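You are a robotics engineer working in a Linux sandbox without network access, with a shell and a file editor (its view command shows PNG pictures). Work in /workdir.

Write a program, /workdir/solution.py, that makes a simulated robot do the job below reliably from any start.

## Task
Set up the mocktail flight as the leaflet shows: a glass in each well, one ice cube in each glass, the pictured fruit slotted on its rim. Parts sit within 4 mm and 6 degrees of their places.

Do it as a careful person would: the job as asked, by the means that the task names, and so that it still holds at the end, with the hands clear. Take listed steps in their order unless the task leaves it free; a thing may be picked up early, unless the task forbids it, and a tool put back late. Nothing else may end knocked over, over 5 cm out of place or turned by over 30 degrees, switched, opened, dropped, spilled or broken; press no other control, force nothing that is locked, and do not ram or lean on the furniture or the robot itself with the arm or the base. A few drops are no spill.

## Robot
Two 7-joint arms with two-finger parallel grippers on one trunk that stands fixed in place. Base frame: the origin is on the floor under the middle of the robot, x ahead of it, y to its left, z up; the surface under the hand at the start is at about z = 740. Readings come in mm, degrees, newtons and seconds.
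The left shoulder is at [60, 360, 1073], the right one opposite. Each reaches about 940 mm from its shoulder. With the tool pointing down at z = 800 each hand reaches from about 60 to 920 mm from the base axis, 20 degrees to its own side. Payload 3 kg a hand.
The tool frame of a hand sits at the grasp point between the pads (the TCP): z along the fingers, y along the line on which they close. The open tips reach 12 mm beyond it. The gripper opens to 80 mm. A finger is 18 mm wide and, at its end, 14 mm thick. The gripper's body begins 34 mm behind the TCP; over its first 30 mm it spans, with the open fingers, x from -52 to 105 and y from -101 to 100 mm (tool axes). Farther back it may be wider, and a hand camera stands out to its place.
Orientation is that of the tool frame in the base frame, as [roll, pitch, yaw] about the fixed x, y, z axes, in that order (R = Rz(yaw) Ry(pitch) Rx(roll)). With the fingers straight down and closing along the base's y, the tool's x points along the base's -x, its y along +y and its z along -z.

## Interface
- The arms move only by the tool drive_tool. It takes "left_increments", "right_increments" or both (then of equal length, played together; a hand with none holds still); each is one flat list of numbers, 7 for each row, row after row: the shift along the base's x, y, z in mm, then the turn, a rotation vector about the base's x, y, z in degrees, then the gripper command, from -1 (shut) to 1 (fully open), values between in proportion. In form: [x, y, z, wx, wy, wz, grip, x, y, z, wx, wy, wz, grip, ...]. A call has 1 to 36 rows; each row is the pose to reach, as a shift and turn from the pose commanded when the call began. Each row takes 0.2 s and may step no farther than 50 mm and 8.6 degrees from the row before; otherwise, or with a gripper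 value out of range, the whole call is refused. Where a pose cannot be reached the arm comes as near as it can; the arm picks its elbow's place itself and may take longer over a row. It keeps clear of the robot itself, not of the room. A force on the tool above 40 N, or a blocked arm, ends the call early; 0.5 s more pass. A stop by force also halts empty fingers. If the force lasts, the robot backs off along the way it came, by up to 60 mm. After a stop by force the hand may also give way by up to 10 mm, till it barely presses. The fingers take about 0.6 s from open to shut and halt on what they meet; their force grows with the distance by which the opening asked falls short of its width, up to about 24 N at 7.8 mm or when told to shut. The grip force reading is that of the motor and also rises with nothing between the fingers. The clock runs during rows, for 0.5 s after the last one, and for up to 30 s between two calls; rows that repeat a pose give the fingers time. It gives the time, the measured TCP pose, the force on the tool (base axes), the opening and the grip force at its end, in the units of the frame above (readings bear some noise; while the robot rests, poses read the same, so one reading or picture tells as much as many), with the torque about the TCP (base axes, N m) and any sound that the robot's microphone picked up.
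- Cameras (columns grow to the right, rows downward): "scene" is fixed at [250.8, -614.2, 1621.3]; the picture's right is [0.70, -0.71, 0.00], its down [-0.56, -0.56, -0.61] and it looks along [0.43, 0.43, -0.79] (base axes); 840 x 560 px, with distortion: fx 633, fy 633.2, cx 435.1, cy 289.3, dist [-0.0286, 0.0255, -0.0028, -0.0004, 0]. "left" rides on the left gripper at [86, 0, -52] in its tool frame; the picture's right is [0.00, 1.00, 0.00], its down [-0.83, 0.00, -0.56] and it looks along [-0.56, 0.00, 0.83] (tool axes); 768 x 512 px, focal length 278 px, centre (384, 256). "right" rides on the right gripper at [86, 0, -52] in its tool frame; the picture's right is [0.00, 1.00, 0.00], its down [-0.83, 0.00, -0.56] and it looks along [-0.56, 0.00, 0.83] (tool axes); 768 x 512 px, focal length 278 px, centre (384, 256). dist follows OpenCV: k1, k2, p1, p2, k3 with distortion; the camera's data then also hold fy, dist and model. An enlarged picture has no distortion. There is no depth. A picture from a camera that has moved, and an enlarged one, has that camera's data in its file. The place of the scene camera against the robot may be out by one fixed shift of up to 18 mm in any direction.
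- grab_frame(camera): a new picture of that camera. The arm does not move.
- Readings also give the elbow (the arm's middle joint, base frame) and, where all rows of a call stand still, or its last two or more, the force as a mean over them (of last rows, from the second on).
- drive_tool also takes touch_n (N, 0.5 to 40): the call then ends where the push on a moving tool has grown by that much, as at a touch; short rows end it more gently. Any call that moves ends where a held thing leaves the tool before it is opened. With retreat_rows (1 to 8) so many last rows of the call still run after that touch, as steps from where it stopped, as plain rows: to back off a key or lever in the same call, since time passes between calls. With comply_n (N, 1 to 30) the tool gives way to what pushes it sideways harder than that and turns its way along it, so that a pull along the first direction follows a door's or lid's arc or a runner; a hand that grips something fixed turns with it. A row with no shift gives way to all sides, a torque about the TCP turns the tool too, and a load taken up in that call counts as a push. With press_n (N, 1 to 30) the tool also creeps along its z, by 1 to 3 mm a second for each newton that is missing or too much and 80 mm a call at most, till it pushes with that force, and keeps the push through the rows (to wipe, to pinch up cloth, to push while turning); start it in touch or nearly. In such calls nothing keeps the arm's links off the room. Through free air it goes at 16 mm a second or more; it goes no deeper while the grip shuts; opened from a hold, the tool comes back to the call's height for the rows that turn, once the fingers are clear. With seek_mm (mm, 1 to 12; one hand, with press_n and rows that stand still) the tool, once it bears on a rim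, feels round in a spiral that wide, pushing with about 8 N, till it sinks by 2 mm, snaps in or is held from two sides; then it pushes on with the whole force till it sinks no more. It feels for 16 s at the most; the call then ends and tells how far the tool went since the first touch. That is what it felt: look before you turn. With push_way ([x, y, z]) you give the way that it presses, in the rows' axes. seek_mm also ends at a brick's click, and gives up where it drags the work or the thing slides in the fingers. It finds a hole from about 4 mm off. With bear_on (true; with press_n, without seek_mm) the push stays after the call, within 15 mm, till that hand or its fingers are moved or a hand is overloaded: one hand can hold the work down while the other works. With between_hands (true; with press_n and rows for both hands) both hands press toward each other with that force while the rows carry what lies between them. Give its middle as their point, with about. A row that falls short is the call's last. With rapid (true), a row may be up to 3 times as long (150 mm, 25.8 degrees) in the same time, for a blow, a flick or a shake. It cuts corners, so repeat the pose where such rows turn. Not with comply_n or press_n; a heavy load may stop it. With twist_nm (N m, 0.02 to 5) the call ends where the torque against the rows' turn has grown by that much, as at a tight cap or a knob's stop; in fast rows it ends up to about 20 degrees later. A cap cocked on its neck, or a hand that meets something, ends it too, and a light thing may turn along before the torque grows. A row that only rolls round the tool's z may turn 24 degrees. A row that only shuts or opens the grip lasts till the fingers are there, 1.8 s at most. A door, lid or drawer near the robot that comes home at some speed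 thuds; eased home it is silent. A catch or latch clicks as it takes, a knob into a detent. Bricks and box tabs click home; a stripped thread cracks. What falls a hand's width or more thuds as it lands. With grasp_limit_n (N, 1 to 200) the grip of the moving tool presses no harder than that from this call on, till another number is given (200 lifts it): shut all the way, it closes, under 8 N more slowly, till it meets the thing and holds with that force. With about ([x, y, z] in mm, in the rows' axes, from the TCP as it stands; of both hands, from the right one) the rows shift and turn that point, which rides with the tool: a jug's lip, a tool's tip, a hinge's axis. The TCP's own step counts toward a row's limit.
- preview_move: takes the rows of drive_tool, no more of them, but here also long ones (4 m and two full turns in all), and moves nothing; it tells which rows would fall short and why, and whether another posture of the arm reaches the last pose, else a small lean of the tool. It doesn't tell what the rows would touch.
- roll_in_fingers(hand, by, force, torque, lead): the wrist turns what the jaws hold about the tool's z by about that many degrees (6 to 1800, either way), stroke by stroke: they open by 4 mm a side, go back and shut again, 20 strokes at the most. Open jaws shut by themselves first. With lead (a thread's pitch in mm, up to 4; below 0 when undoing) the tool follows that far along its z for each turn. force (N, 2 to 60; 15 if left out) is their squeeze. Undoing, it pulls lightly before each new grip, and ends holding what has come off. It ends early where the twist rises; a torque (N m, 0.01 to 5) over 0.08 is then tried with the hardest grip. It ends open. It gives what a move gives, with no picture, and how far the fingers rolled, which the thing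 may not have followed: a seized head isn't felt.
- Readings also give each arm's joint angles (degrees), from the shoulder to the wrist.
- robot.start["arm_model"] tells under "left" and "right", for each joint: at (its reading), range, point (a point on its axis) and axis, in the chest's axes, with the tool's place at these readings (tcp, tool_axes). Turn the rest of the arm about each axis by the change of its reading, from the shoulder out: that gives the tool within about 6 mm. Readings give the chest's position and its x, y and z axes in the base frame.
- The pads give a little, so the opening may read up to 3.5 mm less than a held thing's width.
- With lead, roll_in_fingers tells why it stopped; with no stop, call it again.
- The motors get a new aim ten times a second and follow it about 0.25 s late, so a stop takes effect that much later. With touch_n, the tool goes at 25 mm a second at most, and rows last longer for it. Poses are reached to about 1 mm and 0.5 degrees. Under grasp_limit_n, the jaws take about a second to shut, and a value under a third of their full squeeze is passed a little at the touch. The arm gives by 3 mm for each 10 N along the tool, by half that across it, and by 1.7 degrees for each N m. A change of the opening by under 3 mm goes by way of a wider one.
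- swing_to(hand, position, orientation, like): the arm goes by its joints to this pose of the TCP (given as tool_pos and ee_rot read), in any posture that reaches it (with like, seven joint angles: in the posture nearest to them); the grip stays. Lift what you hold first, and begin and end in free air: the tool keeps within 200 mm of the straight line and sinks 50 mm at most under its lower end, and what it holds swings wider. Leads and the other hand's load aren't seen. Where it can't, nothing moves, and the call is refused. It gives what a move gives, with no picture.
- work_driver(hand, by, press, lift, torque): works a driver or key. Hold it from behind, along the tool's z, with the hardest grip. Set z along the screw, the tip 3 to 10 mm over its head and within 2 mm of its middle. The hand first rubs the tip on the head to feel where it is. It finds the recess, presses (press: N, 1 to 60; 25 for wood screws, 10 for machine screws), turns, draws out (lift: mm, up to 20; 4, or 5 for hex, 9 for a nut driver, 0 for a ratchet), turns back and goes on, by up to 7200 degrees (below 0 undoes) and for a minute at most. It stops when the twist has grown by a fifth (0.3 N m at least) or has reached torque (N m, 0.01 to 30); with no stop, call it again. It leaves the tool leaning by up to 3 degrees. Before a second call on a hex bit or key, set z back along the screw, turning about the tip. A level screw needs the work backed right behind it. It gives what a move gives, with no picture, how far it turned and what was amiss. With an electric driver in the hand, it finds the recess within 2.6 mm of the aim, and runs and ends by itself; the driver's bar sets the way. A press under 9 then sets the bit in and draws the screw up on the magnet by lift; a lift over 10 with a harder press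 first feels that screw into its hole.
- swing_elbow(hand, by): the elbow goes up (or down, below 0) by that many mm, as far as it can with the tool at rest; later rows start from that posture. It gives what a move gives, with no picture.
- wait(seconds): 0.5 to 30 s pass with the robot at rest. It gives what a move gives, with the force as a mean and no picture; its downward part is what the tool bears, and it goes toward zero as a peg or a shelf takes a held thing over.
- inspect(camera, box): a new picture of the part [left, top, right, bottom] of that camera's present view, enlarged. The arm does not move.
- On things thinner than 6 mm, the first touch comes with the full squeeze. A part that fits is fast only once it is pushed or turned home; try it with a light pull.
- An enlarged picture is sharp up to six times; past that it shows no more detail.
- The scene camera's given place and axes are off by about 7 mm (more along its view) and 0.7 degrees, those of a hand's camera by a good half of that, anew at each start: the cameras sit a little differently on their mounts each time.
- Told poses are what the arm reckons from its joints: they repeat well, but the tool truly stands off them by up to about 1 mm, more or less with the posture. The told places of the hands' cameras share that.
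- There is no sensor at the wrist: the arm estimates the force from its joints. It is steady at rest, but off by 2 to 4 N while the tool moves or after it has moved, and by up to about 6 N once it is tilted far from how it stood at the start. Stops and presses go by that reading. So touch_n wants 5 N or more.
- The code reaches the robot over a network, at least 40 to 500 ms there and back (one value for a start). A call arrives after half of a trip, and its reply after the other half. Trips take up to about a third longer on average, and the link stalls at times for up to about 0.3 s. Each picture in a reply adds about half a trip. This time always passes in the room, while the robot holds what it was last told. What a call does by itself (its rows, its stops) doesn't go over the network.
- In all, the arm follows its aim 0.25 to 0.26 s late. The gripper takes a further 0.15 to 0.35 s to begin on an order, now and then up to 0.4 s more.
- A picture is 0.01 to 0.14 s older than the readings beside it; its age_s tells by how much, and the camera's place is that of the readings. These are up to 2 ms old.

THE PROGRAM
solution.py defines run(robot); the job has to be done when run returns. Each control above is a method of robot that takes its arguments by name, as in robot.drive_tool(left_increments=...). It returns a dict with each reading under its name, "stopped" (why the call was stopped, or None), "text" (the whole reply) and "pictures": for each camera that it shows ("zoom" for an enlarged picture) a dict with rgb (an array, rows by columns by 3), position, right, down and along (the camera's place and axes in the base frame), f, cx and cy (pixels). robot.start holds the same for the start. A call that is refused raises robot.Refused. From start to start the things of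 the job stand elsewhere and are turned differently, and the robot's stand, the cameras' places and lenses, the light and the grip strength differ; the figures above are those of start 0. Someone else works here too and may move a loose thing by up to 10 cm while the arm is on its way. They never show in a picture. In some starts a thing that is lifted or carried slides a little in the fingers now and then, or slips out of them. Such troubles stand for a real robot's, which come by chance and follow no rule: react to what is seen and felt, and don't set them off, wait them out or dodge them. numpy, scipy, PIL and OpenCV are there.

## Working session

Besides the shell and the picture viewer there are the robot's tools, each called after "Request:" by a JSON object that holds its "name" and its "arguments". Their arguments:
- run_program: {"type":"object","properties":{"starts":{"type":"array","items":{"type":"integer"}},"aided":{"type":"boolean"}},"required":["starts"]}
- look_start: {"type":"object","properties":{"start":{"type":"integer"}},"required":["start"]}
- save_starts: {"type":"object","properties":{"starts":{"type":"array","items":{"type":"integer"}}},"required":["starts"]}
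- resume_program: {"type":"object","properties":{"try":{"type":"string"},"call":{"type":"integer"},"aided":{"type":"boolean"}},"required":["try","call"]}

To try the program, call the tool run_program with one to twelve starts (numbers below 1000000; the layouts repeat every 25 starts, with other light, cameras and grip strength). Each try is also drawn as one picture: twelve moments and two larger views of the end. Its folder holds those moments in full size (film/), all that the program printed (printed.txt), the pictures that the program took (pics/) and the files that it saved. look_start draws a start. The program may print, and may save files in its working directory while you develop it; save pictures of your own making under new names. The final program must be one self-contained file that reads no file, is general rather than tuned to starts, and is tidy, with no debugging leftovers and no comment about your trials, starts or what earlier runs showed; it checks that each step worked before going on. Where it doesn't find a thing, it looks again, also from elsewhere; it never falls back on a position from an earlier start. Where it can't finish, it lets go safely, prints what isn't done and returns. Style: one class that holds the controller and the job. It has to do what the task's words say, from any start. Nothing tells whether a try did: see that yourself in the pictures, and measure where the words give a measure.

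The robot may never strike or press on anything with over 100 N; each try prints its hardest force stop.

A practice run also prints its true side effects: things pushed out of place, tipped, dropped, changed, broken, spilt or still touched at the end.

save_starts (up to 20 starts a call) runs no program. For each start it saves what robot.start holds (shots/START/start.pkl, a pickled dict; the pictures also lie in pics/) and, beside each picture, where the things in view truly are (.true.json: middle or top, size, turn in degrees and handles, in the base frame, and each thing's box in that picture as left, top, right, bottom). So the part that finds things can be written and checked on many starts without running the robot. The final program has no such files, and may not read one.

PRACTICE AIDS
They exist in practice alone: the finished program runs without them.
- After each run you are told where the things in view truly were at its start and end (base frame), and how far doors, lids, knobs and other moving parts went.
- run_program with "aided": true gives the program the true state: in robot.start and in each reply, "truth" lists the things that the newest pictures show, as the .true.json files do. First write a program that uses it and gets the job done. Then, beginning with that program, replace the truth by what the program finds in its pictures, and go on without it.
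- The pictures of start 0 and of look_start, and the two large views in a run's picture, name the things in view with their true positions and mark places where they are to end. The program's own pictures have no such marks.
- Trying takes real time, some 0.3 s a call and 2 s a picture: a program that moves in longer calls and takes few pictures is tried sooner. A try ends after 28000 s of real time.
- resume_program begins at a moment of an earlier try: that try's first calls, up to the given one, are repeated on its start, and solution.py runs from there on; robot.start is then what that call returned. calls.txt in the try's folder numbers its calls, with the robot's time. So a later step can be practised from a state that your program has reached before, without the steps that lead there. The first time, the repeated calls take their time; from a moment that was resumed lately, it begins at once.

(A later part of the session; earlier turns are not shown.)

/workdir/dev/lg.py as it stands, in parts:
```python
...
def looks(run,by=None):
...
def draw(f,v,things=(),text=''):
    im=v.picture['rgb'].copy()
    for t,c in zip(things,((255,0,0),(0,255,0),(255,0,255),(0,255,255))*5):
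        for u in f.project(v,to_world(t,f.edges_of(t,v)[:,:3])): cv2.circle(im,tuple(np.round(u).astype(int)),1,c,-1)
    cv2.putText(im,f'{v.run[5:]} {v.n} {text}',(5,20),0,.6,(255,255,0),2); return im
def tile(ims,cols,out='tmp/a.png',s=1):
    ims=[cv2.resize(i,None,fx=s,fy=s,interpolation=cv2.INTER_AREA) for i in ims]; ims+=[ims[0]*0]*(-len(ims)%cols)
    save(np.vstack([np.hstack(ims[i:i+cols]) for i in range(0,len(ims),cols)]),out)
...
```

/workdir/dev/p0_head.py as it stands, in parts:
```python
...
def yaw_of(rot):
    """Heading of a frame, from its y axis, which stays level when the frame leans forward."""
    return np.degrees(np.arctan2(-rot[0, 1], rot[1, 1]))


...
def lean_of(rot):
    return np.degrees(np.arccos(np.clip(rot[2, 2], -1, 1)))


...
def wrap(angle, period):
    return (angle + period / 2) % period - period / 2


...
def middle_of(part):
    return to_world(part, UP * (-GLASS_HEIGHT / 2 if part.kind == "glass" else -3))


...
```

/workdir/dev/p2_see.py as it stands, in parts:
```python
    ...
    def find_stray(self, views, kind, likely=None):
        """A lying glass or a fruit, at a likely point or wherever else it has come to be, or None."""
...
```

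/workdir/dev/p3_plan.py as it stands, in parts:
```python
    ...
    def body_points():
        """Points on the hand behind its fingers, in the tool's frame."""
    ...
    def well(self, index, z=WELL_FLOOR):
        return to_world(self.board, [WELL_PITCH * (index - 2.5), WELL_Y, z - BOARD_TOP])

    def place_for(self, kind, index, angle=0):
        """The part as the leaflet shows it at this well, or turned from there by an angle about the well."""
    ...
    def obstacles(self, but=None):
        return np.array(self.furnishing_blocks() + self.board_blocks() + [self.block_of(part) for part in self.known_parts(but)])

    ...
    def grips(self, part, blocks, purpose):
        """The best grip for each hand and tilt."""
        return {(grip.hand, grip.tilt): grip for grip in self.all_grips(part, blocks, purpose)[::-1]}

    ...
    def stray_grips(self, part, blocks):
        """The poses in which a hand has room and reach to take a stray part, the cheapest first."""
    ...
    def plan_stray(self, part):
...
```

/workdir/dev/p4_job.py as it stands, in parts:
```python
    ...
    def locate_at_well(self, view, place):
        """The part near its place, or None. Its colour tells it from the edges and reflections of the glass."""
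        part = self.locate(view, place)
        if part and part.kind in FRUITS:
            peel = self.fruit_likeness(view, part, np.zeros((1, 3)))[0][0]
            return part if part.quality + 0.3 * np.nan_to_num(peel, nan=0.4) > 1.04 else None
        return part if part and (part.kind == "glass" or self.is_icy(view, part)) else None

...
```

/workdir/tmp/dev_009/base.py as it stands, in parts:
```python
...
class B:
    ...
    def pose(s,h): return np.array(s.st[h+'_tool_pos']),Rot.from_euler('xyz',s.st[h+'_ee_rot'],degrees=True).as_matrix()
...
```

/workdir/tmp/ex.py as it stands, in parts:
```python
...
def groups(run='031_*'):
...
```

```bash
cd /workdir && cat dev/p0_head.py dev/p1_move.py; sed -n 292,310p dev/p4_job.py
```

```text
"""Sets up the mocktail flight: glasses into the wells, an ice cube into each, fruit onto the rims.

Lengths are in mm and angles in degrees, in the base frame. The hands work leaning
forward with their cameras on top, which lets them reach the wells and see straight down.
"""
from itertools import product
from types import SimpleNamespace as Record

import cv2
import numpy as np
from scipy.ndimage import gaussian_filter, gaussian_filter1d, maximum_filter
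from scipy.spatial.transform import Rotation

UP = np.array([0.0, 0.0, 1.0])
SIDE = {"right": -1, "left": 1}

# The arms.
SHOULDER = np.array([60.0, 360.0, 1073.0])
UPPER_ARM, FOREARM, FOREARM_KINK = 326.6, 392.8, 12.1
HAND_LENGTH, WRIST_OFFSET, WRIST_RADIUS, CAMERA_PLACE = 207.0, 88.0, 60.0, np.array([86.0, 0.0, -52.0])
TILTS, STRAY_TILTS = (0, 6, 12, 18, 24, 29, 34, 38, 42), range(-30, 49, 6)
# The hands look from these (x, y, heading and tilt), and wait near the last.
STATIONS = ((770, 420, 14, 34), (760, 120, -8, 34), (650, 140, -10, 20), (590, 260, 0, 6), (680, 460, 18, 18))
# What it costs to set a part down on its way, and to slide a cube first, against tight or strained grips.
RELAY_COST, SLIDE_COST = 4.0, 1.0

# The table and what stands on it. The board's x runs away from its handle, the rack's along its fins.
TABLE, TABLE_HUE = 740.0, (0.85, 1.0, 1.14)
MAP_X, MAP_Y, MAP_CELL = (440, 1120), (-860, 860), 2.0
BOARD_HALF, HANDLE_HALF, BOARD_TOP = (270.0, 58.0), (37.5, 17.0), TABLE + 20
WELL_PITCH, WELL_Y, WELL_RADIUS, WELL_FLOOR, PICTURE_Y = 88.0, 19.0, 23.1, TABLE + 12, -27.0
RACK_HALF, RACK_TOP, FIN_TOP, FIN_YS, FIN_HALF = (60.0, 120.0), TABLE + 12, TABLE + 48, (85, 0, -85), 55.0
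TRAY_HALF, TRAY_FLOOR, TRAY_TOP = (90.0, 62.0), TABLE + 4, TABLE + 14

# The parts. A glass's origin is the middle of its rim, a cube's its middle, and a
# fruit's the end of its slot, with x square to its faces and the slot opening downward.
GLASS_HEIGHT, GLASS_RADIUS, GLASS_DEPTH, RIM_RADII = 75.0, 25.5, 64.0, (23.15, 25.4)
GLASS_PROFILE = ((25.4, 0), (25.0, -25), (23.8, -50), (21.4, -63), (22.0, -75))  # radius and height
CUBE_HALF, CUBE_ROUNDING = np.array([11.0, 11.0, 10.0]), 3.0
FRUIT_HALF_THICKNESS, FRUIT_SEAT = 4.0, 23.4
FRUITS = {  # in the order of their pictures, from the board's handle on; colours as hue, saturation and value
    "lime": Record(radius=23.0, wedge=False, peel=(105, 0.58, 0.58), flesh=(72, 0.48, 0.55)),
    "watermelon": Record(radius=25.5, wedge=True, peel=(123, 0.36, 0.50), flesh=(3, 0.64, 0.58)),
    "lemon": Record(radius=25.0, wedge=False, peel=(51, 0.80, 0.87), flesh=(50, 0.52, 0.65)),
    "kiwi": Record(radius=22.0, wedge=False, peel=(28, 0.43, 0.55), flesh=(86, 0.63, 0.48)),
    "orange": Record(radius=28.0, wedge=False, peel=(30, 0.75, 0.92), flesh=(30, 0.70, 0.72)),
    "pineapple": Record(radius=25.5, wedge=True, peel=(39, 0.52, 0.50), flesh=(44, 0.60, 0.64)),
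}
KINDS = ("glass", "cube", *FRUITS)
GRIP_FORCE, FRUIT_GRIP_FORCE, FULL_FORCE = {"glass": 12, "cube": 7, "kiwi": 1}, 5, 200
# How far off its place a part may sit and how far turned, and from where on it is set right.
ASKED_FIT, AIMED_FIT, FRUIT_AIMED_FIT = (4.0, 6.0), {"glass": (3.5, 6.0), "cube": (3.4, 4.0)}, (2.7, 3.5)
# From these leans a glass on the table and a fruit on a fin still swing upright by themselves.
GLASS_RIGHTING_LEAN, FRUIT_RIGHTING_LEAN = 27.0, 45.0
ROCKING_ANGLES = (9.0, 13.0)  # ice begins to slide in a glass between these
LEAFLET_STEPS = ("glass", "cube", ("lime", "watermelon", "lemon"), ("kiwi", "orange", "pineapple"))

# How the colour changes from outside a curve to inside it.
ANY, LIGHTER, DARKER, WARMER = (0, 0, 0), (0.58, 0.58, 0.58), (-0.58, -0.58, -0.58), (0.7, 0, -0.7)


def turn(vector):
    return Rotation.from_rotvec(vector, degrees=True).as_matrix()


def turn_vector(matrix):
    return Rotation.from_matrix(matrix).as_rotvec(degrees=True)


def yawed(angle):
    return turn(UP * angle)


def yaw_of(rot):
    """Heading of a frame, from its y axis, which stays level when the frame leans forward."""
    return np.degrees(np.arctan2(-rot[0, 1], rot[1, 1]))


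def heading_of(vector):
    return np.degrees(np.arctan2(vector[1], vector[0]))


def lean_of(rot):
    return np.degrees(np.arccos(np.clip(rot[2, 2], -1, 1)))


def is_fallen(part):
    return part.kind != "cube" and lean_of(part.rot) > 15


def is_flat(part, slope=10):
    return part.kind in FRUITS and abs(part.rot[2, 0]) > np.cos(np.radians(slope))


def wrap(angle, period):
    return (angle + period / 2) % period - period / 2


def leaning(heading, lean, roll=0):
    """The orientation of a part whose foot is swung toward the heading by lean, after a roll about its x."""
    return yawed(heading) @ turn([0, -lean, 0]) @ turn([roll, 0, 0])


def tool_rot(heading, tilt):
    """Fingers down, leaning toward the heading by tilt, closing on a level line."""
    return leaning(heading, tilt, 180)


def at_height(point, z):
    return np.array([point[0], point[1], z], float)


def apart(a, b):
    return float(np.hypot(a[0] - b[0], a[1] - b[1]))


def unit(vectors):
    return vectors / (np.linalg.norm(vectors, axis=-1, keepdims=True) + 1e-9)


def lattice(*axes):
    return np.array(list(product(*axes)), float)


def thing_at(kind, pos, yaw=0.0):
    return Record(kind=kind, pos=np.array(pos, float), rot=yawed(yaw), quality=0.0, well=None)


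def middle_of(part):
    return to_world(part, UP * (-GLASS_HEIGHT / 2 if part.kind == "glass" else -3))


def part_round(kind, middle, rot):
    return Record(kind=kind, pos=middle - middle_of(Record(kind=kind, pos=0, rot=rot)), rot=rot, quality=0.0, well=None)


def to_world(frame, points):
    return np.asarray(points, float) @ frame.rot.T + frame.pos


def to_local(frame, points):
    return (np.asarray(points, float) - frame.pos) @ frame.rot


def placed_in(frame, thing):
    return Record(kind=thing.kind, pos=to_world(frame, thing.pos), rot=frame.rot @ thing.rot)


def seen_from(frame, thing):
    return Record(kind=thing.kind, pos=to_local(frame, thing.pos), rot=frame.rot.T @ thing.rot)


def circle(centre, radius, count=32):
    angles = np.arange(count) * 2 * np.pi / count
    return np.array(centre, float) + radius * np.stack([np.cos(angles), np.sin(angles), 0 * angles], 1)


def curve(corners, tint, spacing=2.5, closed=True):
    """Rows of point, tangent and tint along a polyline that has its inside to the left, as seen."""
    corners = np.asarray(corners, float)
    sides = np.diff(np.vstack([corners, corners[:1]]) if closed else corners, axis=0)
    counts = np.maximum(1, np.round(np.linalg.norm(sides, axis=1) / spacing)).astype(int)
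    side = np.repeat(np.arange(len(sides)), counts)
    share = (np.arange(len(side)) - (np.cumsum(counts) - counts)[side] + 0.5) / counts[side]
    return np.hstack([corners[side] + share[:, None] * sides[side], unit(sides)[side], np.tile(tint, (len(side), 1))])


def sample(image, pixels):
    pixels = np.asarray(pixels, np.float32)
    return cv2.remap(image, pixels[..., 0], pixels[..., 1], cv2.INTER_LINEAR, borderMode=cv2.BORDER_REPLICATE)



class FlightBuilder:
    """The controller of the two arms, and the job. A step that doesn't work out raises RuntimeError."""

    def __init__(self, robot):
        self.robot, self.state = robot, robot.start
        self.aim = {hand: self.tool(hand) for hand in SIDE}
        self.opening = {hand: 80.0 for hand in SIDE}
        self.held = {hand: None for hand in SIDE}  # in the tool's frame
        self.span = {}  # how wide each load is between the fingers
        self.unreached = {hand: [] for hand in SIDE}  # poses of which the arms have fallen short
        self.way_back = {}  # where each hand took its load from, and with which grip
        self.mount = {hand: self.mount_of(hand, robot.start["pictures"][hand]) for hand in SIDE}
        self.camera_fix = {hand: np.zeros(6) for hand in SIDE}
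        self.body = self.body_points()
        self.board = self.rack = self.tray = self.leaflet = self.table = None
        self.rounds, self.troubled = 0, False
        self.loose = []  # parts that wait
        self.placed, self.sound = set(), set()  # kind and well of the parts that are in place, and seen to sit well
        self.astray = set()  # kinds of which a part was lost on the way

    # ---------------------------------------------------------------- moving

    def tool(self, hand):
        return Record(pos=np.array(self.state[hand + "_tool_pos"], float),
                      rot=Rotation.from_euler("xyz", self.state[hand + "_ee_rot"], degrees=True).as_matrix())

    def mount_of(self, hand, picture):
        axes = np.array([picture["right"], picture["down"], picture["along"]], float)
        return Record(pos=CAMERA_PLACE, rot=self.tool(hand).rot.T @ axes.T, f=picture["f"],
                      size=np.array(np.shape(picture["rgb"])[1::-1], float))

    @staticmethod
    def winding(hand, rot):
        """The heading, counted so that the wrist can go from any value to any other."""
        return 70 * SIDE[hand] + wrap(yaw_of(rot) + 180 - 70 * SIDE[hand], 360)

    def line(self, hand, start, end, step):
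        """One pose for each row on the straight way between two poses."""
        swing = self.winding(hand, end.rot) - self.winding(hand, start.rot)
        rest = turn_vector(yawed(-swing) @ end.rot @ start.rot.T)
        count = 1 + int(max(np.linalg.norm(end.pos - start.pos) / step, np.hypot(swing, np.linalg.norm(rest)) / 4.8))
        return [Record(pos=start.pos + share * (end.pos - start.pos),
                       rot=yawed(share * swing) @ turn(share * rest) @ start.rot)
                for share in np.arange(1, count + 1) / count]

    def drive(self, paths, **options):
        """Plays each hand's poses, and tells whether it got to their end."""
        for first in range(0, max(map(len, paths.values())), 36):
            rows = {}
            for hand, path in paths.items():
                aim, part = self.aim[hand], path[first:first + 36]
                grip = self.opening[hand] / 40 - 1
                rows[hand + "_increments"] = [float(value) for pose in part for value in
                                              (*(pose.pos - aim.pos), *turn_vector(pose.rot @ aim.rot.T), grip)]
                self.aim[hand] = part[-1]
            self.state = self.robot.drive_tool(**rows, **options)
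            arrived = not self.state["stopped"]
            for hand in paths:
                aim, tool = self.aim[hand], self.tool(hand)
                shift, twist = tool.pos - aim.pos, turn_vector(tool.rot @ aim.rot.T)
                arrived &= np.linalg.norm(shift) < 6 and np.linalg.norm(twist) < 4
                self.aim[hand] = Record(pos=aim.pos + 0.3 * shift, rot=turn(0.3 * twist) @ aim.rot) if arrived else tool
                if not (arrived or self.state["stopped"]):
                    self.unreached[hand].append(aim)
            if not arrived:
                for hand in paths:
                    self.check_hold(hand, settle=True)
                return False
        return True

    def holds(self, hand):
        return min(0.72 * self.span[hand], self.span[hand] - 4) < self.state[hand + "_grip_width"] < self.span[hand] + 1.5

    def check_hold(self, hand, settle=False):
        """Makes sure that the hand still has its load, after a stop by giving the fingers time to shut."""
        if self.held[hand] and settle:
            state = self.robot.drive_tool(**{hand + "_increments": [0, 0, 0, 0, 0, 0, -1] * 8})
            self.state = {**state, "stopped": self.state["stopped"]}
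        if self.held[hand] and not self.holds(hand):
            kind, self.held[hand] = self.held[hand].kind, None
            self.astray.add(kind)
            raise RuntimeError(f"the {kind} slipped out of the fingers")

    def try_move(self, hand, pos, rot=None, step=30, **options):
        end = Record(pos=np.array(pos, float), rot=self.aim[hand].rot if rot is None else rot)
        return self.drive({hand: self.line(hand, self.aim[hand], end, step)}, **options)

    def move(self, hand, pos, rot=None, step=30, **options):
        if not self.try_move(hand, pos, rot, step, **options):
            raise RuntimeError(f"the {hand} hand did not get there ({self.state['stopped'] or 'out of reach'})")

    def home_in(self, hand, pos, rot, point, heights):
        """Sinks through these heights over a pose, steering by the readings so that a point of the tool keeps over its aim."""
        self.move(hand, pos + heights[0] * UP, rot, step=5)
        for height in heights[1:]:
            aim, tool = self.aim[hand], self.tool(hand)
            miss = pos + rot @ point - to_world(tool, point)
            self.move(hand, at_height(aim.pos + 0.8 * miss, pos[2] + height), rot, step=1)

    def follow(self, hand, path, **options):
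        """Plays a long path, with a second go at its end if the arm falls a little short of that."""
        if self.drive({hand: path}, **options):
            return
        end = path[-1]
        if self.state["stopped"] or apart(self.aim[hand].pos, end.pos) > 20 or not self.try_move(hand, end.pos, end.rot, step=5):
            raise RuntimeError(f"the {hand} hand did not get there ({self.state['stopped'] or 'out of reach'})")

    def travel(self, hand, pos, rot):
        """Goes up clear of everything, across, and down to the pose."""
        start, height = self.aim[hand], self.cruise(hand)
        stops = [start, Record(pos=at_height(start.pos, max(height, start.pos[2])), rot=start.rot),
                 Record(pos=at_height(pos, max(height, pos[2])), rot=rot), Record(pos=np.array(pos, float), rot=rot)]
        steps = (18, 30 if self.held[hand] else 45, 22)
        path = [pose for a, b, step in zip(stops, stops[1:], steps) for pose in (*self.line(hand, a, b, step), b)]
        self.follow(hand, path, **({} if self.held[hand] else {"grasp_limit_n": FULL_FORCE}))

    def convey(self, hand, pos, rot):
        self.follow(hand, self.low_path(hand, Record(pos=pos, rot=rot)))

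    def cruise(self, hand):
        """The height at which the tool and its load pass over all that stands on the table."""
        top = WELL_FLOOR + GLASS_HEIGHT + (25 if any(kind in FRUITS for kind, _ in self.placed) else 0)
        held = self.held[hand]
        hang = -(to_world(held, self.corners(held.kind)) @ self.aim[hand].rot[2]).min() if held else 0
        return top + max(hang, 15) + 14

    def set_opening(self, hand, opening, rows=2, **options):
        self.opening[hand] = min(opening, 80.0)
        self.drive({hand: [self.aim[hand]] * rows}, **options)
        return self.state[hand + "_grip_width"]

    @staticmethod
    def station(hand, x, y, heading, tilt):
        return np.array([x, y * SIDE[hand], TABLE + 230]), tool_rot(heading * SIDE[hand], tilt)

    def swing_home(self, hand):
        """Takes the arm by its joints to its working posture: elbow up, camera on top."""
        pos, rot = self.station(hand, *STATIONS[-1])
        angles = Rotation.from_matrix(rot).as_euler("xyz", degrees=True)
        self.state = self.robot.swing_to(hand=hand, position=pos.tolist(), orientation=angles.tolist(),
                                         like=[-10, 15, 0, 130, 0, 20, -180])
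        self.aim[hand] = self.tool(hand)

    def park(self, hand):
        """Takes the hand to its end of the table."""
        x, y, heading, tilt = STATIONS[-1]
        farther = 0 if self.table is None else np.clip(max(SIDE[hand] * self.table[:, 1]) - 125 - y, 0, 120)
        pos, rot = self.station(hand, x, y + farther, heading + farther / 15, tilt)
        if np.linalg.norm(self.aim[hand].pos - pos) > 10:
            self.travel(hand, pos, rot)

    def unwind(self, hand):
        """Brings the arm back to its working posture if its shoulder has tipped back or its wrist is about to flip."""
        joints = self.state[hand + "_joint angles"]
        if joints[1] < 0 or abs(joints[4]) > 95:
            pos, rot = self.station(hand, *STATIONS[-1])
            self.try_move(hand, at_height(self.aim[hand].pos, pos[2] + 40), step=18)
            self.try_move(hand, pos + 40 * UP, rot)
            self.swing_home(hand)

    def make_way_for(self, hand):
        other = "left" if hand == "right" else "right"
        self.unwind(other)
        self.park(other)
        self.unwind(hand)

            if place.well is not None:
                place = self.place_shown(view, place.kind, place.well)
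            if self.lower(place, grip):
                if place.well is not None:
                    self.placed.add((place.kind, place.well))
                self.let_go(grip.hand)
                return
            self.move(grip.hand, *self.over(place, grip), step=8)
        raise RuntimeError("it does not go down into its place")

    def shift_stray(self, part):
        """Takes a stray part as it lies, turns it and sets it down."""
        move = self.plan_stray(part)
        grip, place, hand, pose = move.grip, move.place, move.grip.hand, move.grip.pose
        self.make_way_for(hand)
        self.opening[hand] = grip.opening
        self.travel(hand, pose.pos + 45 * UP, pose.rot)
        self.home_in(hand, pose.pos, pose.rot, np.zeros(3), (36, 34, 32))
        self.try_move(hand, at_height(self.aim[hand].pos, pose.pos[2]), step=4, touch_n=7)
```

```bash
cd /workdir && cat dev/mk.sh dev/rs.py dev/lg.py tmp/ex.py dev/dbg.py dev/ed.py; wc -c dev/xs.py
```

```text
#!/bin/sh
cd /workdir; cat dev/p[0-9]_*.py > solution.py
for f in "$@"; do cat dev/$f.py >> solution.py; done
python3 -m py_compile solution.py && wc -l solution.py
# rs.py RUN N : state at look N -> dev/xs.py ; resume at the drive call printed
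import sys,pickle,base64
L,E=pickle.load(open(f'runs/{sys.argv[1]}/log.pkl','rb'))
l=[l for l in L if l['n']==int(sys.argv[2])][0]
open('dev/xs.py','w').write(f'''

class Debug(Debug):
    def __init__(s, robot):
        import base64
        s.log, s.troubles, s.robot, s.state = [], 0, robot, robot.start
        s.astray, s.sound = set(), set()
        vars(s).update(pickle.loads(base64.b64decode({base64.b64encode(l["state"])!r})))
        s.body = s.body_points(); robot.n = {l["n"]-1}
''')
print('resume at',max(e[0] for e in E if e[0]<l['n']))
exec(open('dev/ld.py').read())
def looks(run,by=None):
    for d in sorted(glob.glob(f'runs/{run}')):
        if not os.path.exists(d+'/log.pkl'): continue
        L,E=pickle.load(open(d+'/log.pkl','rb'))
        for l in L:
            if by and l['by'] not in by and l['n'] not in by: continue
            f=F.__new__(F); vars(f).update(pickle.loads(l['state'])); p=dict(l['picture']); p['rgb']=cv2.imdecode(p['rgb'],1)[...,::-1].copy()
            v=f.make_view(l['hand'],p,l.get('tool') or toolof(f,l['hand'],p),l['width']); v.truth=l['truth']; v.n=l['n']; v.at=l['at']; v.by=l['by']; v.run=d
            yield f,v
def events(run): return pickle.load(open(f'runs/{run}/log.pkl','rb'))[1]
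def draw(f,v,things=(),text=''):
    im=v.picture['rgb'].copy()
    for t,c in zip(things,((255,0,0),(0,255,0),(255,0,255),(0,255,255))*5):
        for u in f.project(v,to_world(t,f.edges_of(t,v)[:,:3])): cv2.circle(im,tuple(np.round(u).astype(int)),1,c,-1)
    cv2.putText(im,f'{v.run[5:]} {v.n} {text}',(5,20),0,.6,(255,255,0),2); return im
def tile(ims,cols,out='tmp/a.png',s=1):
    ims=[cv2.resize(i,None,fx=s,fy=s,interpolation=cv2.INTER_AREA) for i in ims]; ims+=[ims[0]*0]*(-len(ims)%cols)
    save(np.vstack([np.hstack(ims[i:i+cols]) for i in range(0,len(ims),cols)]),out)
def err(v,r):
    T=[t for t in v.truth or [] if r.kind in t['name']]
    if not T: return np.full(4,np.nan)
    c=to_world(r,{"glass":[0,0,-38],"cube":[0,0,0],"board":[-37.5,0,-10],"watermelon":[0,0,-6],"pineapple":[0,0,-6]}.get(r.kind,[0,0,-3]))
    t=min(T,key=lambda t:apart(t['centre'],c))
    return np.r_[c-t['centre'],t['tilt']] if apart(t['centre'],c)<30 else np.full(4,np.nan)
def rounds(sel=lambda r:True,file='tmp/rounds.pkl'):
    for r in pickle.load(open(file,'rb')):
        if not sel(r): continue
        f=F.__new__(F); f.astray=set(); vars(f).update(pickle.loads(r['state'])); f.body=f.body_points(); V=[]
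        for l in r['looks']:
            p=dict(l['picture']); p['rgb']=cv2.imdecode(p['rgb'],1)[...,::-1].copy()
            v=f.make_view(l['hand'],p,l.get('tool') or toolof(f,l['hand'],p),l['width']); v.run='runs/'+r['run']; v.n=r['n']; V.append(v)
        yield r,f,V
def crop(f,v,p,h=40):
    u=np.clip(f.project(v,np.array(p,float)).astype(int),0,[767,511]); return np.pad(v.picture['rgb'],((h,h),(h,h),(0,0)))[u[1]:u[1]+2*h,u[0]:u[0]+2*h].copy()
exec(open('dev/lg.py').read())
np.set_printoptions(suppress=True,linewidth=200)
import re,time
def groups(run='031_*'):
    for d in sorted(glob.glob('runs/'+run)):
        kinds={int(m[1]):m[2] for m in re.finditer(r'(\d+) STRAY examine (\w+)',open(d+'/dbg.txt').read())}
        V=[]
        for f,v in looks(d[5:],['examine']):
            V.append(v)
            if v.n in kinds:
                k=kinds[v.n]; f.body=f.body_points()
                near=min(f.waiting(k),key=lambda p:apart(middle_of(p),v.at)); f.forget(near)
                T=[t for v in V for t in v.truth or [] if k in t['name']]
                t=min(T,key=lambda t:apart(t['centre'],v.at)) if T else None
                yield f,[u for u in V if apart(u.at,v.at)<0.01],k,t; V=[]


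import pickle, traceback, sys


class Spy:
    def __init__(s, robot):
        s.r, s.start, s.Refused, s.truth, s.n, s.events = robot, robot.start, robot.Refused, None, 0, []

    def __getattr__(s, name):
        def call(**kw):
            out = getattr(s.r, name)(**kw); s.n += 1
            if out.get("pictures"): s.truth = out.get("truth")
            if "time_s" in out and name in ("drive_tool", "swing_to"):
                extra = [l for l in out["text"].split("\n") if l and not l.startswith(("left", "right", "chest", "time", "stopped"))]
                h = "left" if "left_increments" in kw or kw.get("hand") == "left" else "right"
                s.events.append((s.n, h, {k: v for k, v in kw.items() if "incre" not in k}, {k: v for k, v in out.items() if k not in ("truth", "pictures")}))
                if extra or (out["stopped"] and "as much as was asked" not in out["stopped"]):
                    s.say(f"  !{s.n} {h} {out[h + '_tool_pos']} w{out[h + '_grip_width']} {out['stopped']} {extra}")
            return out
        return call

    def say(s, text):
        open("dbg.txt", "a").write(text + "\n")


class Debug(FlightBuilder):
    CAP = 9

    def __init__(s, robot):
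        s.log, s.troubles = [], 0
        super().__init__(robot)

    def look(s, hand, at=None, zoom=2.0):
        v = super().look(hand, at, zoom); v.truth = s.robot.truth; v.n = s.robot.n
        p = dict(v.picture); p["rgb"] = cv2.imencode(".jpg", p["rgb"][..., ::-1], [cv2.IMWRITE_JPEG_QUALITY, 98, cv2.IMWRITE_JPEG_SAMPLING_FACTOR, cv2.IMWRITE_JPEG_SAMPLING_FACTOR_444])[1]
        state = pickle.dumps({k: x for k, x in vars(s).items() if k not in ("robot", "log", "body", "state")})
        s.log.append(dict(n=v.n, by=sys._getframe(1).f_code.co_name, hand=hand, tool=v.tool, width=v.width, picture=p, truth=v.truth, at=at, state=state))
        return v

    def fit(s, view, thing, *a, **k):
        r = super().fit(view, thing, *a, **k); fr = sys._getframe(1); by = fr.f_code.co_name
        if by == "locate": by = fr.f_back.f_code.co_name
        if by in ("spot", "load_shown", "check_board", "place_shown", "inspect_place"):
            text = f"  {getattr(view, 'n', 0)} {by} {r.kind} q{r.quality:.2f} s{r.seen:.2f} {r.pos.round(1)} y{yaw_of(r.rot):.1f} l{lean_of(r.rot):.1f} moved{(r.pos - thing.pos).round(1)}"
            T = [t for t in getattr(view, "truth", None) or [] if r.kind in t["name"]]
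            if T:
                c = to_world(r, {"glass": [0, 0, -37.5], "cube": [0, 0, 0], "board": [-37.5, 0, -10], "watermelon": [0, 0, -6], "pineapple": [0, 0, -6]}.get(r.kind, [0, 0, -3]))
                t = min(T, key=lambda t: apart(t["centre"], c))
                if apart(t["centre"], c) < 40 or r.kind not in ("glass", "cube"):
                    text += f" ERR{(c - t['centre']).round(1)} y{wrap(yaw_of(r.rot) - t['yaw'], 90) * (r.kind != 'glass'):.0f} tilt{t['tilt']}"
            s.robot.say(text)
        return r

    def grasp(s, part, grip, *a, **k):
        s.robot.say(f"{s.robot.n} t{s.state['time_s']:.0f} {sys._getframe(1).f_code.co_name.upper()} {part.kind} {part.pos.round()} {grip.hand} h{wrap(grip.heading,360):.0f} t{grip.tilt} rise{grip.rise:.0f} c{grip.cost:.1f}")
        try:
            return super().grasp(part, grip, *a, **k)
        finally:
            s.robot.say(f"  w{s.state[grip.hand + '_grip_width']} q{np.round(s.state[grip.hand + '_joint angles'])}")

    def slide_cube(s, cube, grip, place):
        s.robot.say(f"{s.robot.n} SLIDE {cube.pos.round()} to {place.pos.round()} {grip.hand} h{grip.heading} t{grip.tilt} c{grip.cost:.1f}")
        return super().slide_cube(cube, grip, place)

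    def slide_fruit(s, cube, grip, place):
        s.robot.say(f"{s.robot.n} STRAY SLIDE {cube.pos.round()} to {place.pos.round()} {grip.hand} h{grip.heading} t{grip.tilt} c{grip.cost:.1f}")
        return super().slide_fruit(cube, grip, place)

    def swing_home(s, hand):
        if s.robot.n > 3: s.robot.say(f"{s.robot.n} SWING {hand} {s.aim[hand].pos.round()} q{np.round(s.state[hand + '_joint angles'])}")
        return super().swing_home(hand)

    def let_go(s, hand, *a, **k):
        s.robot.say(f"  {s.robot.n} let go at {s.tool(hand).pos} F{s.state[hand + '_contact_force']} stop {bool(s.state['stopped'])} w{s.state[hand + '_grip_width']} q{np.round(s.state[hand + '_joint angles'])}")
        return super().let_go(hand, *a, **k)

    def inspect_place(s, kind, index, *a, **k):
        part, place = super().inspect_place(kind, index, *a, **k)
        if part: s.robot.say(f"  {s.robot.n} SITS {kind} {index} d{(part.pos - place.pos).round(1)} a{s.misfit(part, place)[1]:.1f} q{part.quality - (lean_of(part.rot) > 45):.2f}")
        return part, place

    def note_parts(s, *a, **k):
        r = super().note_parts(*a, **k)
        kinds = [p.kind for p in s.loose]
        s.robot.say(f"{s.robot.n} SURVEY board{s.board.pos[:2].round()} y{yaw_of(s.board.rot):.0f} q{s.board.quality:.2f} glass{kinds.count('glass')} cube{kinds.count('cube')} fruit{sum(k in FRUITS for k in kinds)} placed{len(s.placed)} rack{bool(s.rack):d} tray{bool(s.tray):d} leaf{bool(s.leaflet):d}")
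        return r

    def find_stray(s, views, kind, likely=None):
        r = super().find_stray(views, kind, likely); by = sys._getframe(1).f_code.co_name
        text = f"{s.robot.n} STRAY {by} {kind} {len(views)}"
        if r:
            text += f" q{r.quality:.2f} {middle_of(r).round(1)} lean{lean_of(r.rot):.0f} foot{heading_of(-r.rot[:, 2]):.0f} nz{r.rot[2, 0]:.2f}"
            T = [t for v in views for t in getattr(v, "truth", None) or [] if kind in t["name"]]
            if T:
                t = min(T, key=lambda t: apart(t["centre"], middle_of(r))); text += f" ERR{(middle_of(r) - t['centre']).round(1)} tilt{t['tilt']} yaw{t['yaw']}"
        s.robot.say(text)
        return r

    def plan_stray(s, part):
        m = super().plan_stray(part); g = m.grip; R = m.place.rot @ g.held.rot.T
        s.robot.say(f"{s.robot.n} STRAY move {g.hand} h{wrap(yaw_of(g.pose.rot)+180,360):.0f} t{g.tilt} r{np.degrees(g.pose.rot[2,1]):.0f} z{g.pose.pos[2]:.0f} w{g.width:.0f} c{g.cost:.1f} -> {m.place.pos.round()} h{wrap(yaw_of(R)+180,360):.0f} t{np.degrees(np.arcsin(R[2,0])):.0f} lean{lean_of(m.place.rot):.0f} cost{m.cost:.1f}")
        return m

    def recover(s):
        s.troubles += 1
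        if s.troubled:
            for hand in SIDE:
                if s.aim[hand].pos[2] < TABLE + 225: s.look(hand)
        if s.troubles > s.CAP: raise KeyError("too many troubles")
        return super().recover()


def run(robot):
    np.set_printoptions(suppress=True, linewidth=200)
    spy = Spy(robot); f = Debug(spy)
    import builtins
    globals()["print"] = lambda *a: (builtins.print(*a), spy.say("** " + " ".join(map(str, a))))
    try:
        f.build()
    except Exception:
        print(traceback.format_exc()[-600:])
    pickle.dump((f.log, spy.events), open("log.pkl", "wb"))
H,M,S,P,J='dev/p0_head.py','dev/p1_move.py','dev/p2_see.py','dev/p3_plan.py','dev/p4_job.py'
def sub(path, a, b):
    s=open(path).read(); assert s.count(a)==1,(path,a,s.count(a)); open(path,'w').write(s.replace(a,b))
def method(path, name, text):
    import re
    s=open(path).read()
    m=re.search(r'(    @staticmethod\n)?    def %s\(.*?\n\n(?=    def |    @|    # ---|\n|\Z)'%name, s, re.S); assert m,name
    open(path,'w').write(s[:m.start()]+(text.strip('\n')+'\n\n' if text.strip() else '')+s[m.end():])
6973 dev/xs.py
```

```bash
cd /workdir && cat > tmp/k2.py <<'EOF'
exec(open('tmp/ex.py').read())
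def G(g): return (g.hand[0],round(wrap(yaw_of(g.pose.rot)+180,360)),g.tilt,g.pose.pos.round(),round(g.width),round(g.cost,1))
for f,v in looks('033_start161',[534]):
    f.body=f.body_points()
    for a in range(-180,180,18):
        r=f.locate_at_well(v,f.place_for('kiwi',3,a))
        if r: print(v.n,a,r.pos,round(yaw_of(r.rot)),round(r.quality,2)); R=r
f.loose=[p for p in f.loose if p.kind!='kiwi']; f.placed.discard(('kiwi',3))
print([G(g) for g in f.stray_grips(R,f.obstacles(but=R))[:6]])
for kind,idx in (('kiwi',3),('pineapple',5)):
  f.placed.discard((kind,idx))
  for a in range(-180,180,20):
    p=f.place_for(kind,idx,a); t=time.time()
    n=len(f.grips(p,f.obstacles(but=p),'pick')); gs=f.stray_grips(p,f.obstacles(but=p))
    try: m=f.plan_stray(p); s=(G(m.grip),m.place.pos.round(),round(lean_of(m.place.rot)),round(m.cost,1))
    except RuntimeError as e: s=e
    print(kind,a,n,len(gs),s,round(time.time()-t,1))
for f,V,k,t in groups('033_start158'):
    if V[-1].n>490: break
    r=f.find_stray(V,k,V[0].at); print(V[-1].n,middle_of(r),r.quality,r.rot[:,0]); f.loose.append(r)
    print([G(g) for g in f.stray_grips(r,f.obstacles(but=r))[:3]])
EOF
OMP_NUM_THREADS=1 python3 tmp/k2.py
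```

```text
534 18 [ 885.8 -104.3  827.2] 45 0.95
534 36 [ 885.8 -104.4  827.3] 45 0.95
534 54 [ 885.8 -104.3  827.2] 45 0.95
[('r', -135, -30, array([ 886., -104.,  843.]), 44, np.float64(6.3))]
kiwi -180 0 0 no hand has room and reach for it 0.3
kiwi -160 0 0 no hand has room and reach for it 0.3
kiwi -140 0 3 (('r', -132, -30, array([853., -72., 843.]), 44, np.float64(5.7)), array([ 568., -167.,  788.]), 0, np.float64(5.7)) 0.3
kiwi -120 0 24 (('r', -112, -30, array([849., -79., 843.]), 44, np.float64(5.7)), array([ 568., -167.,  788.]), 0, np.float64(5.7)) 0.5
kiwi -100 0 21 (('r', -2, 30, array([847., -87., 843.]), 8, np.float64(2.0)), array([ 649., -325.,  788.]), 0, np.float64(3.3)) 0.4
kiwi -80 0 31 (('r', 18, 30, array([848., -95., 843.]), 8, np.float64(2.0)), array([ 649., -325.,  788.]), 0, np.float64(3.3)) 0.6
kiwi -60 0 31 (('r', -142, -30, array([ 852., -102.,  843.]), 8, np.float64(3.2)), array([ 649., -325.,  788.]), 0, np.float64(4.4)) 0.6
kiwi -40 6 12 (('r', -122, -30, array([ 858., -108.,  843.]), 8, np.float64(2.9)), array([ 649., -325.,  788.]), 0, np.float64(4.1)) 0.4
kiwi -20 6 7 (('r', -12, 30, array([ 866., -111.,  843.]), 44, np.float64(4.7)), array([ 586., -164.,  788.]), 0, np.float64(4.7)) 0.3
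kiwi 0 6 9 (('r', 8, 30, array([ 874., -111.,  843.]), 44, np.float64(4.7)), array([ 586., -164.,  788.]), 0, np.float64(4.7)) 0.3
kiwi 20 5 7 (('r', 28, 30, array([ 881., -108.,  843.]), 44, np.float64(4.7)), array([ 586., -164.,  788.]), 0, np.float64(4.7)) 0.3
kiwi 40 0 1 (('r', -132, -30, array([ 888., -103.,  843.]), 44, np.float64(6.7)), array([ 568., -167.,  788.]), 0, np.float64(6.7)) 0.1
kiwi 60 0 7 (('r', -22, 36, array([891., -96., 843.]), 8, np.float64(3.7)), array([635.,  14., 765.]), 18, np.float64(11.6)) 17.2
kiwi 80 0 11 (('r', -2, 30, array([894., -89., 843.]), 8, np.float64(3.4)), array([ 649., -325.,  788.]), 0, np.float64(4.7)) 0.3
kiwi 100 0 15 (('r', 18, 30, array([885., -83., 843.]), 8, np.float64(4.6)), array([ 649., -325.,  788.]), 0, np.float64(5.9)) 0.3
kiwi 120 0 13 (('r', 38, 30, array([889., -73., 843.]), 8, np.float64(7.4)), array([ 649., -325.,  788.]), 0, np.float64(8.7)) 0.3
kiwi 140 0 0 no hand has room and reach for it 0.1
kiwi 160 0 1 (('r', -12, 30, array([875., -65., 844.]), 44, np.float64(9.2)), array([ 586., -164.,  788.]), 0, np.float64(9.2)) 0.2
pineapple -180 6 27 (('r', 8, 24, array([ 893., -239.,  844.]), 51, np.float64(-0.0)), array([ 568., -167.,  788.]), 0, np.float64(-0.0)) 0.5
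pineapple -160 7 26 (('r', -152, -30, array([ 884., -241.,  844.]), 51, np.float64(1.2)), array([ 568., -167.,  788.]), 0, np.float64(1.2)) 0.5
pineapple -140 0 29 (('r', -132, -24, array([ 878., -246.,  844.]), 51, np.float64(0.8)), array([ 568., -167.,  788.]), 0, np.float64(0.8)) 0.5
pineapple -120 0 28 (('r', -112, -24, array([ 874., -252.,  844.]), 51, np.float64(1.1)), array([ 568., -167.,  788.]), 0, np.float64(1.1)) 0.4
pineapple -100 0 40 (('r', -2, 12, array([ 857., -261.,  837.]), 8, np.float64(2.0)), array([ 649., -325.,  788.]), 0, np.float64(2.2)) 0.6
pineapple -80 0 41 (('r', 18, 12, array([ 859., -274.,  837.]), 8, np.float64(2.0)), array([ 649., -325.,  788.]), 0, np.float64(2.2)) 0.6
pineapple -60 6 26 (('r', -52, 24, array([ 877., -277.,  844.]), 51, np.float64(0.4)), array([ 568., -167.,  788.]), 0, np.float64(0.4)) 0.5
pineapple -40 7 28 (('r', -32, 24, array([ 884., -283.,  844.]), 51, np.float64(0.0)), array([ 568., -167.,  788.]), 0, np.float64(0.0)) 0.5
pineapple -20 7 28 (('r', -12, 24, array([ 891., -285.,  844.]), 51, np.float64(0.0)), array([ 568., -167.,  788.]), 0, np.float64(0.0)) 0.6
pineapple 0 6 27 (('r', 8, 24, array([ 899., -285.,  844.]), 51, np.float64(0.0)), array([ 568., -167.,  788.]), 0, np.float64(0.0)) 0.5
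pineapple 20 0 14 (('r', -152, -30, array([ 906., -283.,  844.]), 51, np.float64(1.1)), array([ 568., -167.,  788.]), 0, np.float64(1.1)) 0.3
pineapple 40 0 15 (('r', -132, -30, array([ 913., -278.,  844.]), 51, np.float64(1.9)), array([ 568., -167.,  788.]), 0, np.float64(1.9)) 0.2
pineapple 60 0 15 (('r', -22, 30, array([ 917., -271.,  843.]), 8, np.float64(2.8)), array([ 649., -325.,  788.]), 0, np.float64(4.0)) 0.3
pineapple 80 0 20 (('r', -2, 30, array([ 919., -263.,  843.]), 8, np.float64(2.5)), array([ 649., -325.,  788.]), 0, np.float64(3.7)) 0.3
pineapple 100 0 21 (('r', 18, 30, array([ 917., -255.,  843.]), 8, np.float64(2.5)), array([ 649., -325.,  788.]), 0, np.float64(3.7)) 0.4
pineapple 120 0 10 (('r', -37, 36, array([ 913., -247.,  844.]), 49, np.float64(4.6)), array([ 639., -155.,  788.]), 0, np.float64(4.9)) 0.2
pineapple 140 5 13 (('r', -32, 36, array([ 907., -242.,  844.]), 51, np.float64(0.3)), array([ 586., -164.,  788.]), 6, np.float64(0.3)) 0.3
pineapple 160 6 20 (('r', -12, 30, array([ 900., -239.,  844.]), 51, np.float64(-0.0)), array([ 586., -164.,  788.]), 0, np.float64(-0.0)) 0.3
407 [799.4   6.4 779.6] 0.7547361185391392 [ 0.1 -0.6  0.8]
[]
449 [799.5   6.4 779.7] 0.7461823055246251 [ 0.1 -0.6  0.8]
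[]
484 [799.4   6.3 779.5] 0.7652660504247976 [ 0.1 -0.6  0.8]
[]
```

```bash
cd /workdir && cat > tmp/k3.py <<'EOF'
exec(open('tmp/ex.py').read())
for f,V,k,t in groups('033_start158'):
    r=f.find_stray(V,k,V[0].at); print(V[-1].n,middle_of(r),r.quality,r.rot[:,0],[f.well(i) for i in range(6)],f.placed)
    tile([draw(f,v,[r]) for v in V],2,s=0.8); break
EOF
OMP_NUM_THREADS=1 python3 tmp/k3.py
```

```text
407 [799.4   6.4 779.6] 0.7547361185391392 [ 0.1 -0.6  0.8] [array([ 857. , -206. ,  752.9]), array([ 840. , -119.7,  752.9]), array([823. , -33.4, 752.9]), array([805.9,  53. , 752.9]), array([788.9, 139.3, 752.9]), array([771.8, 225.6, 753. ])] {('glass', 5), ('cube', 4), ('glass', 1), ('glass', 4), ('cube', 0), ('cube', 3), ('glass', 0), ('glass', 3), ('cube', 2), ('watermelon', 1), ('cube', 5), ('glass', 2), ('cube', 1)}
```

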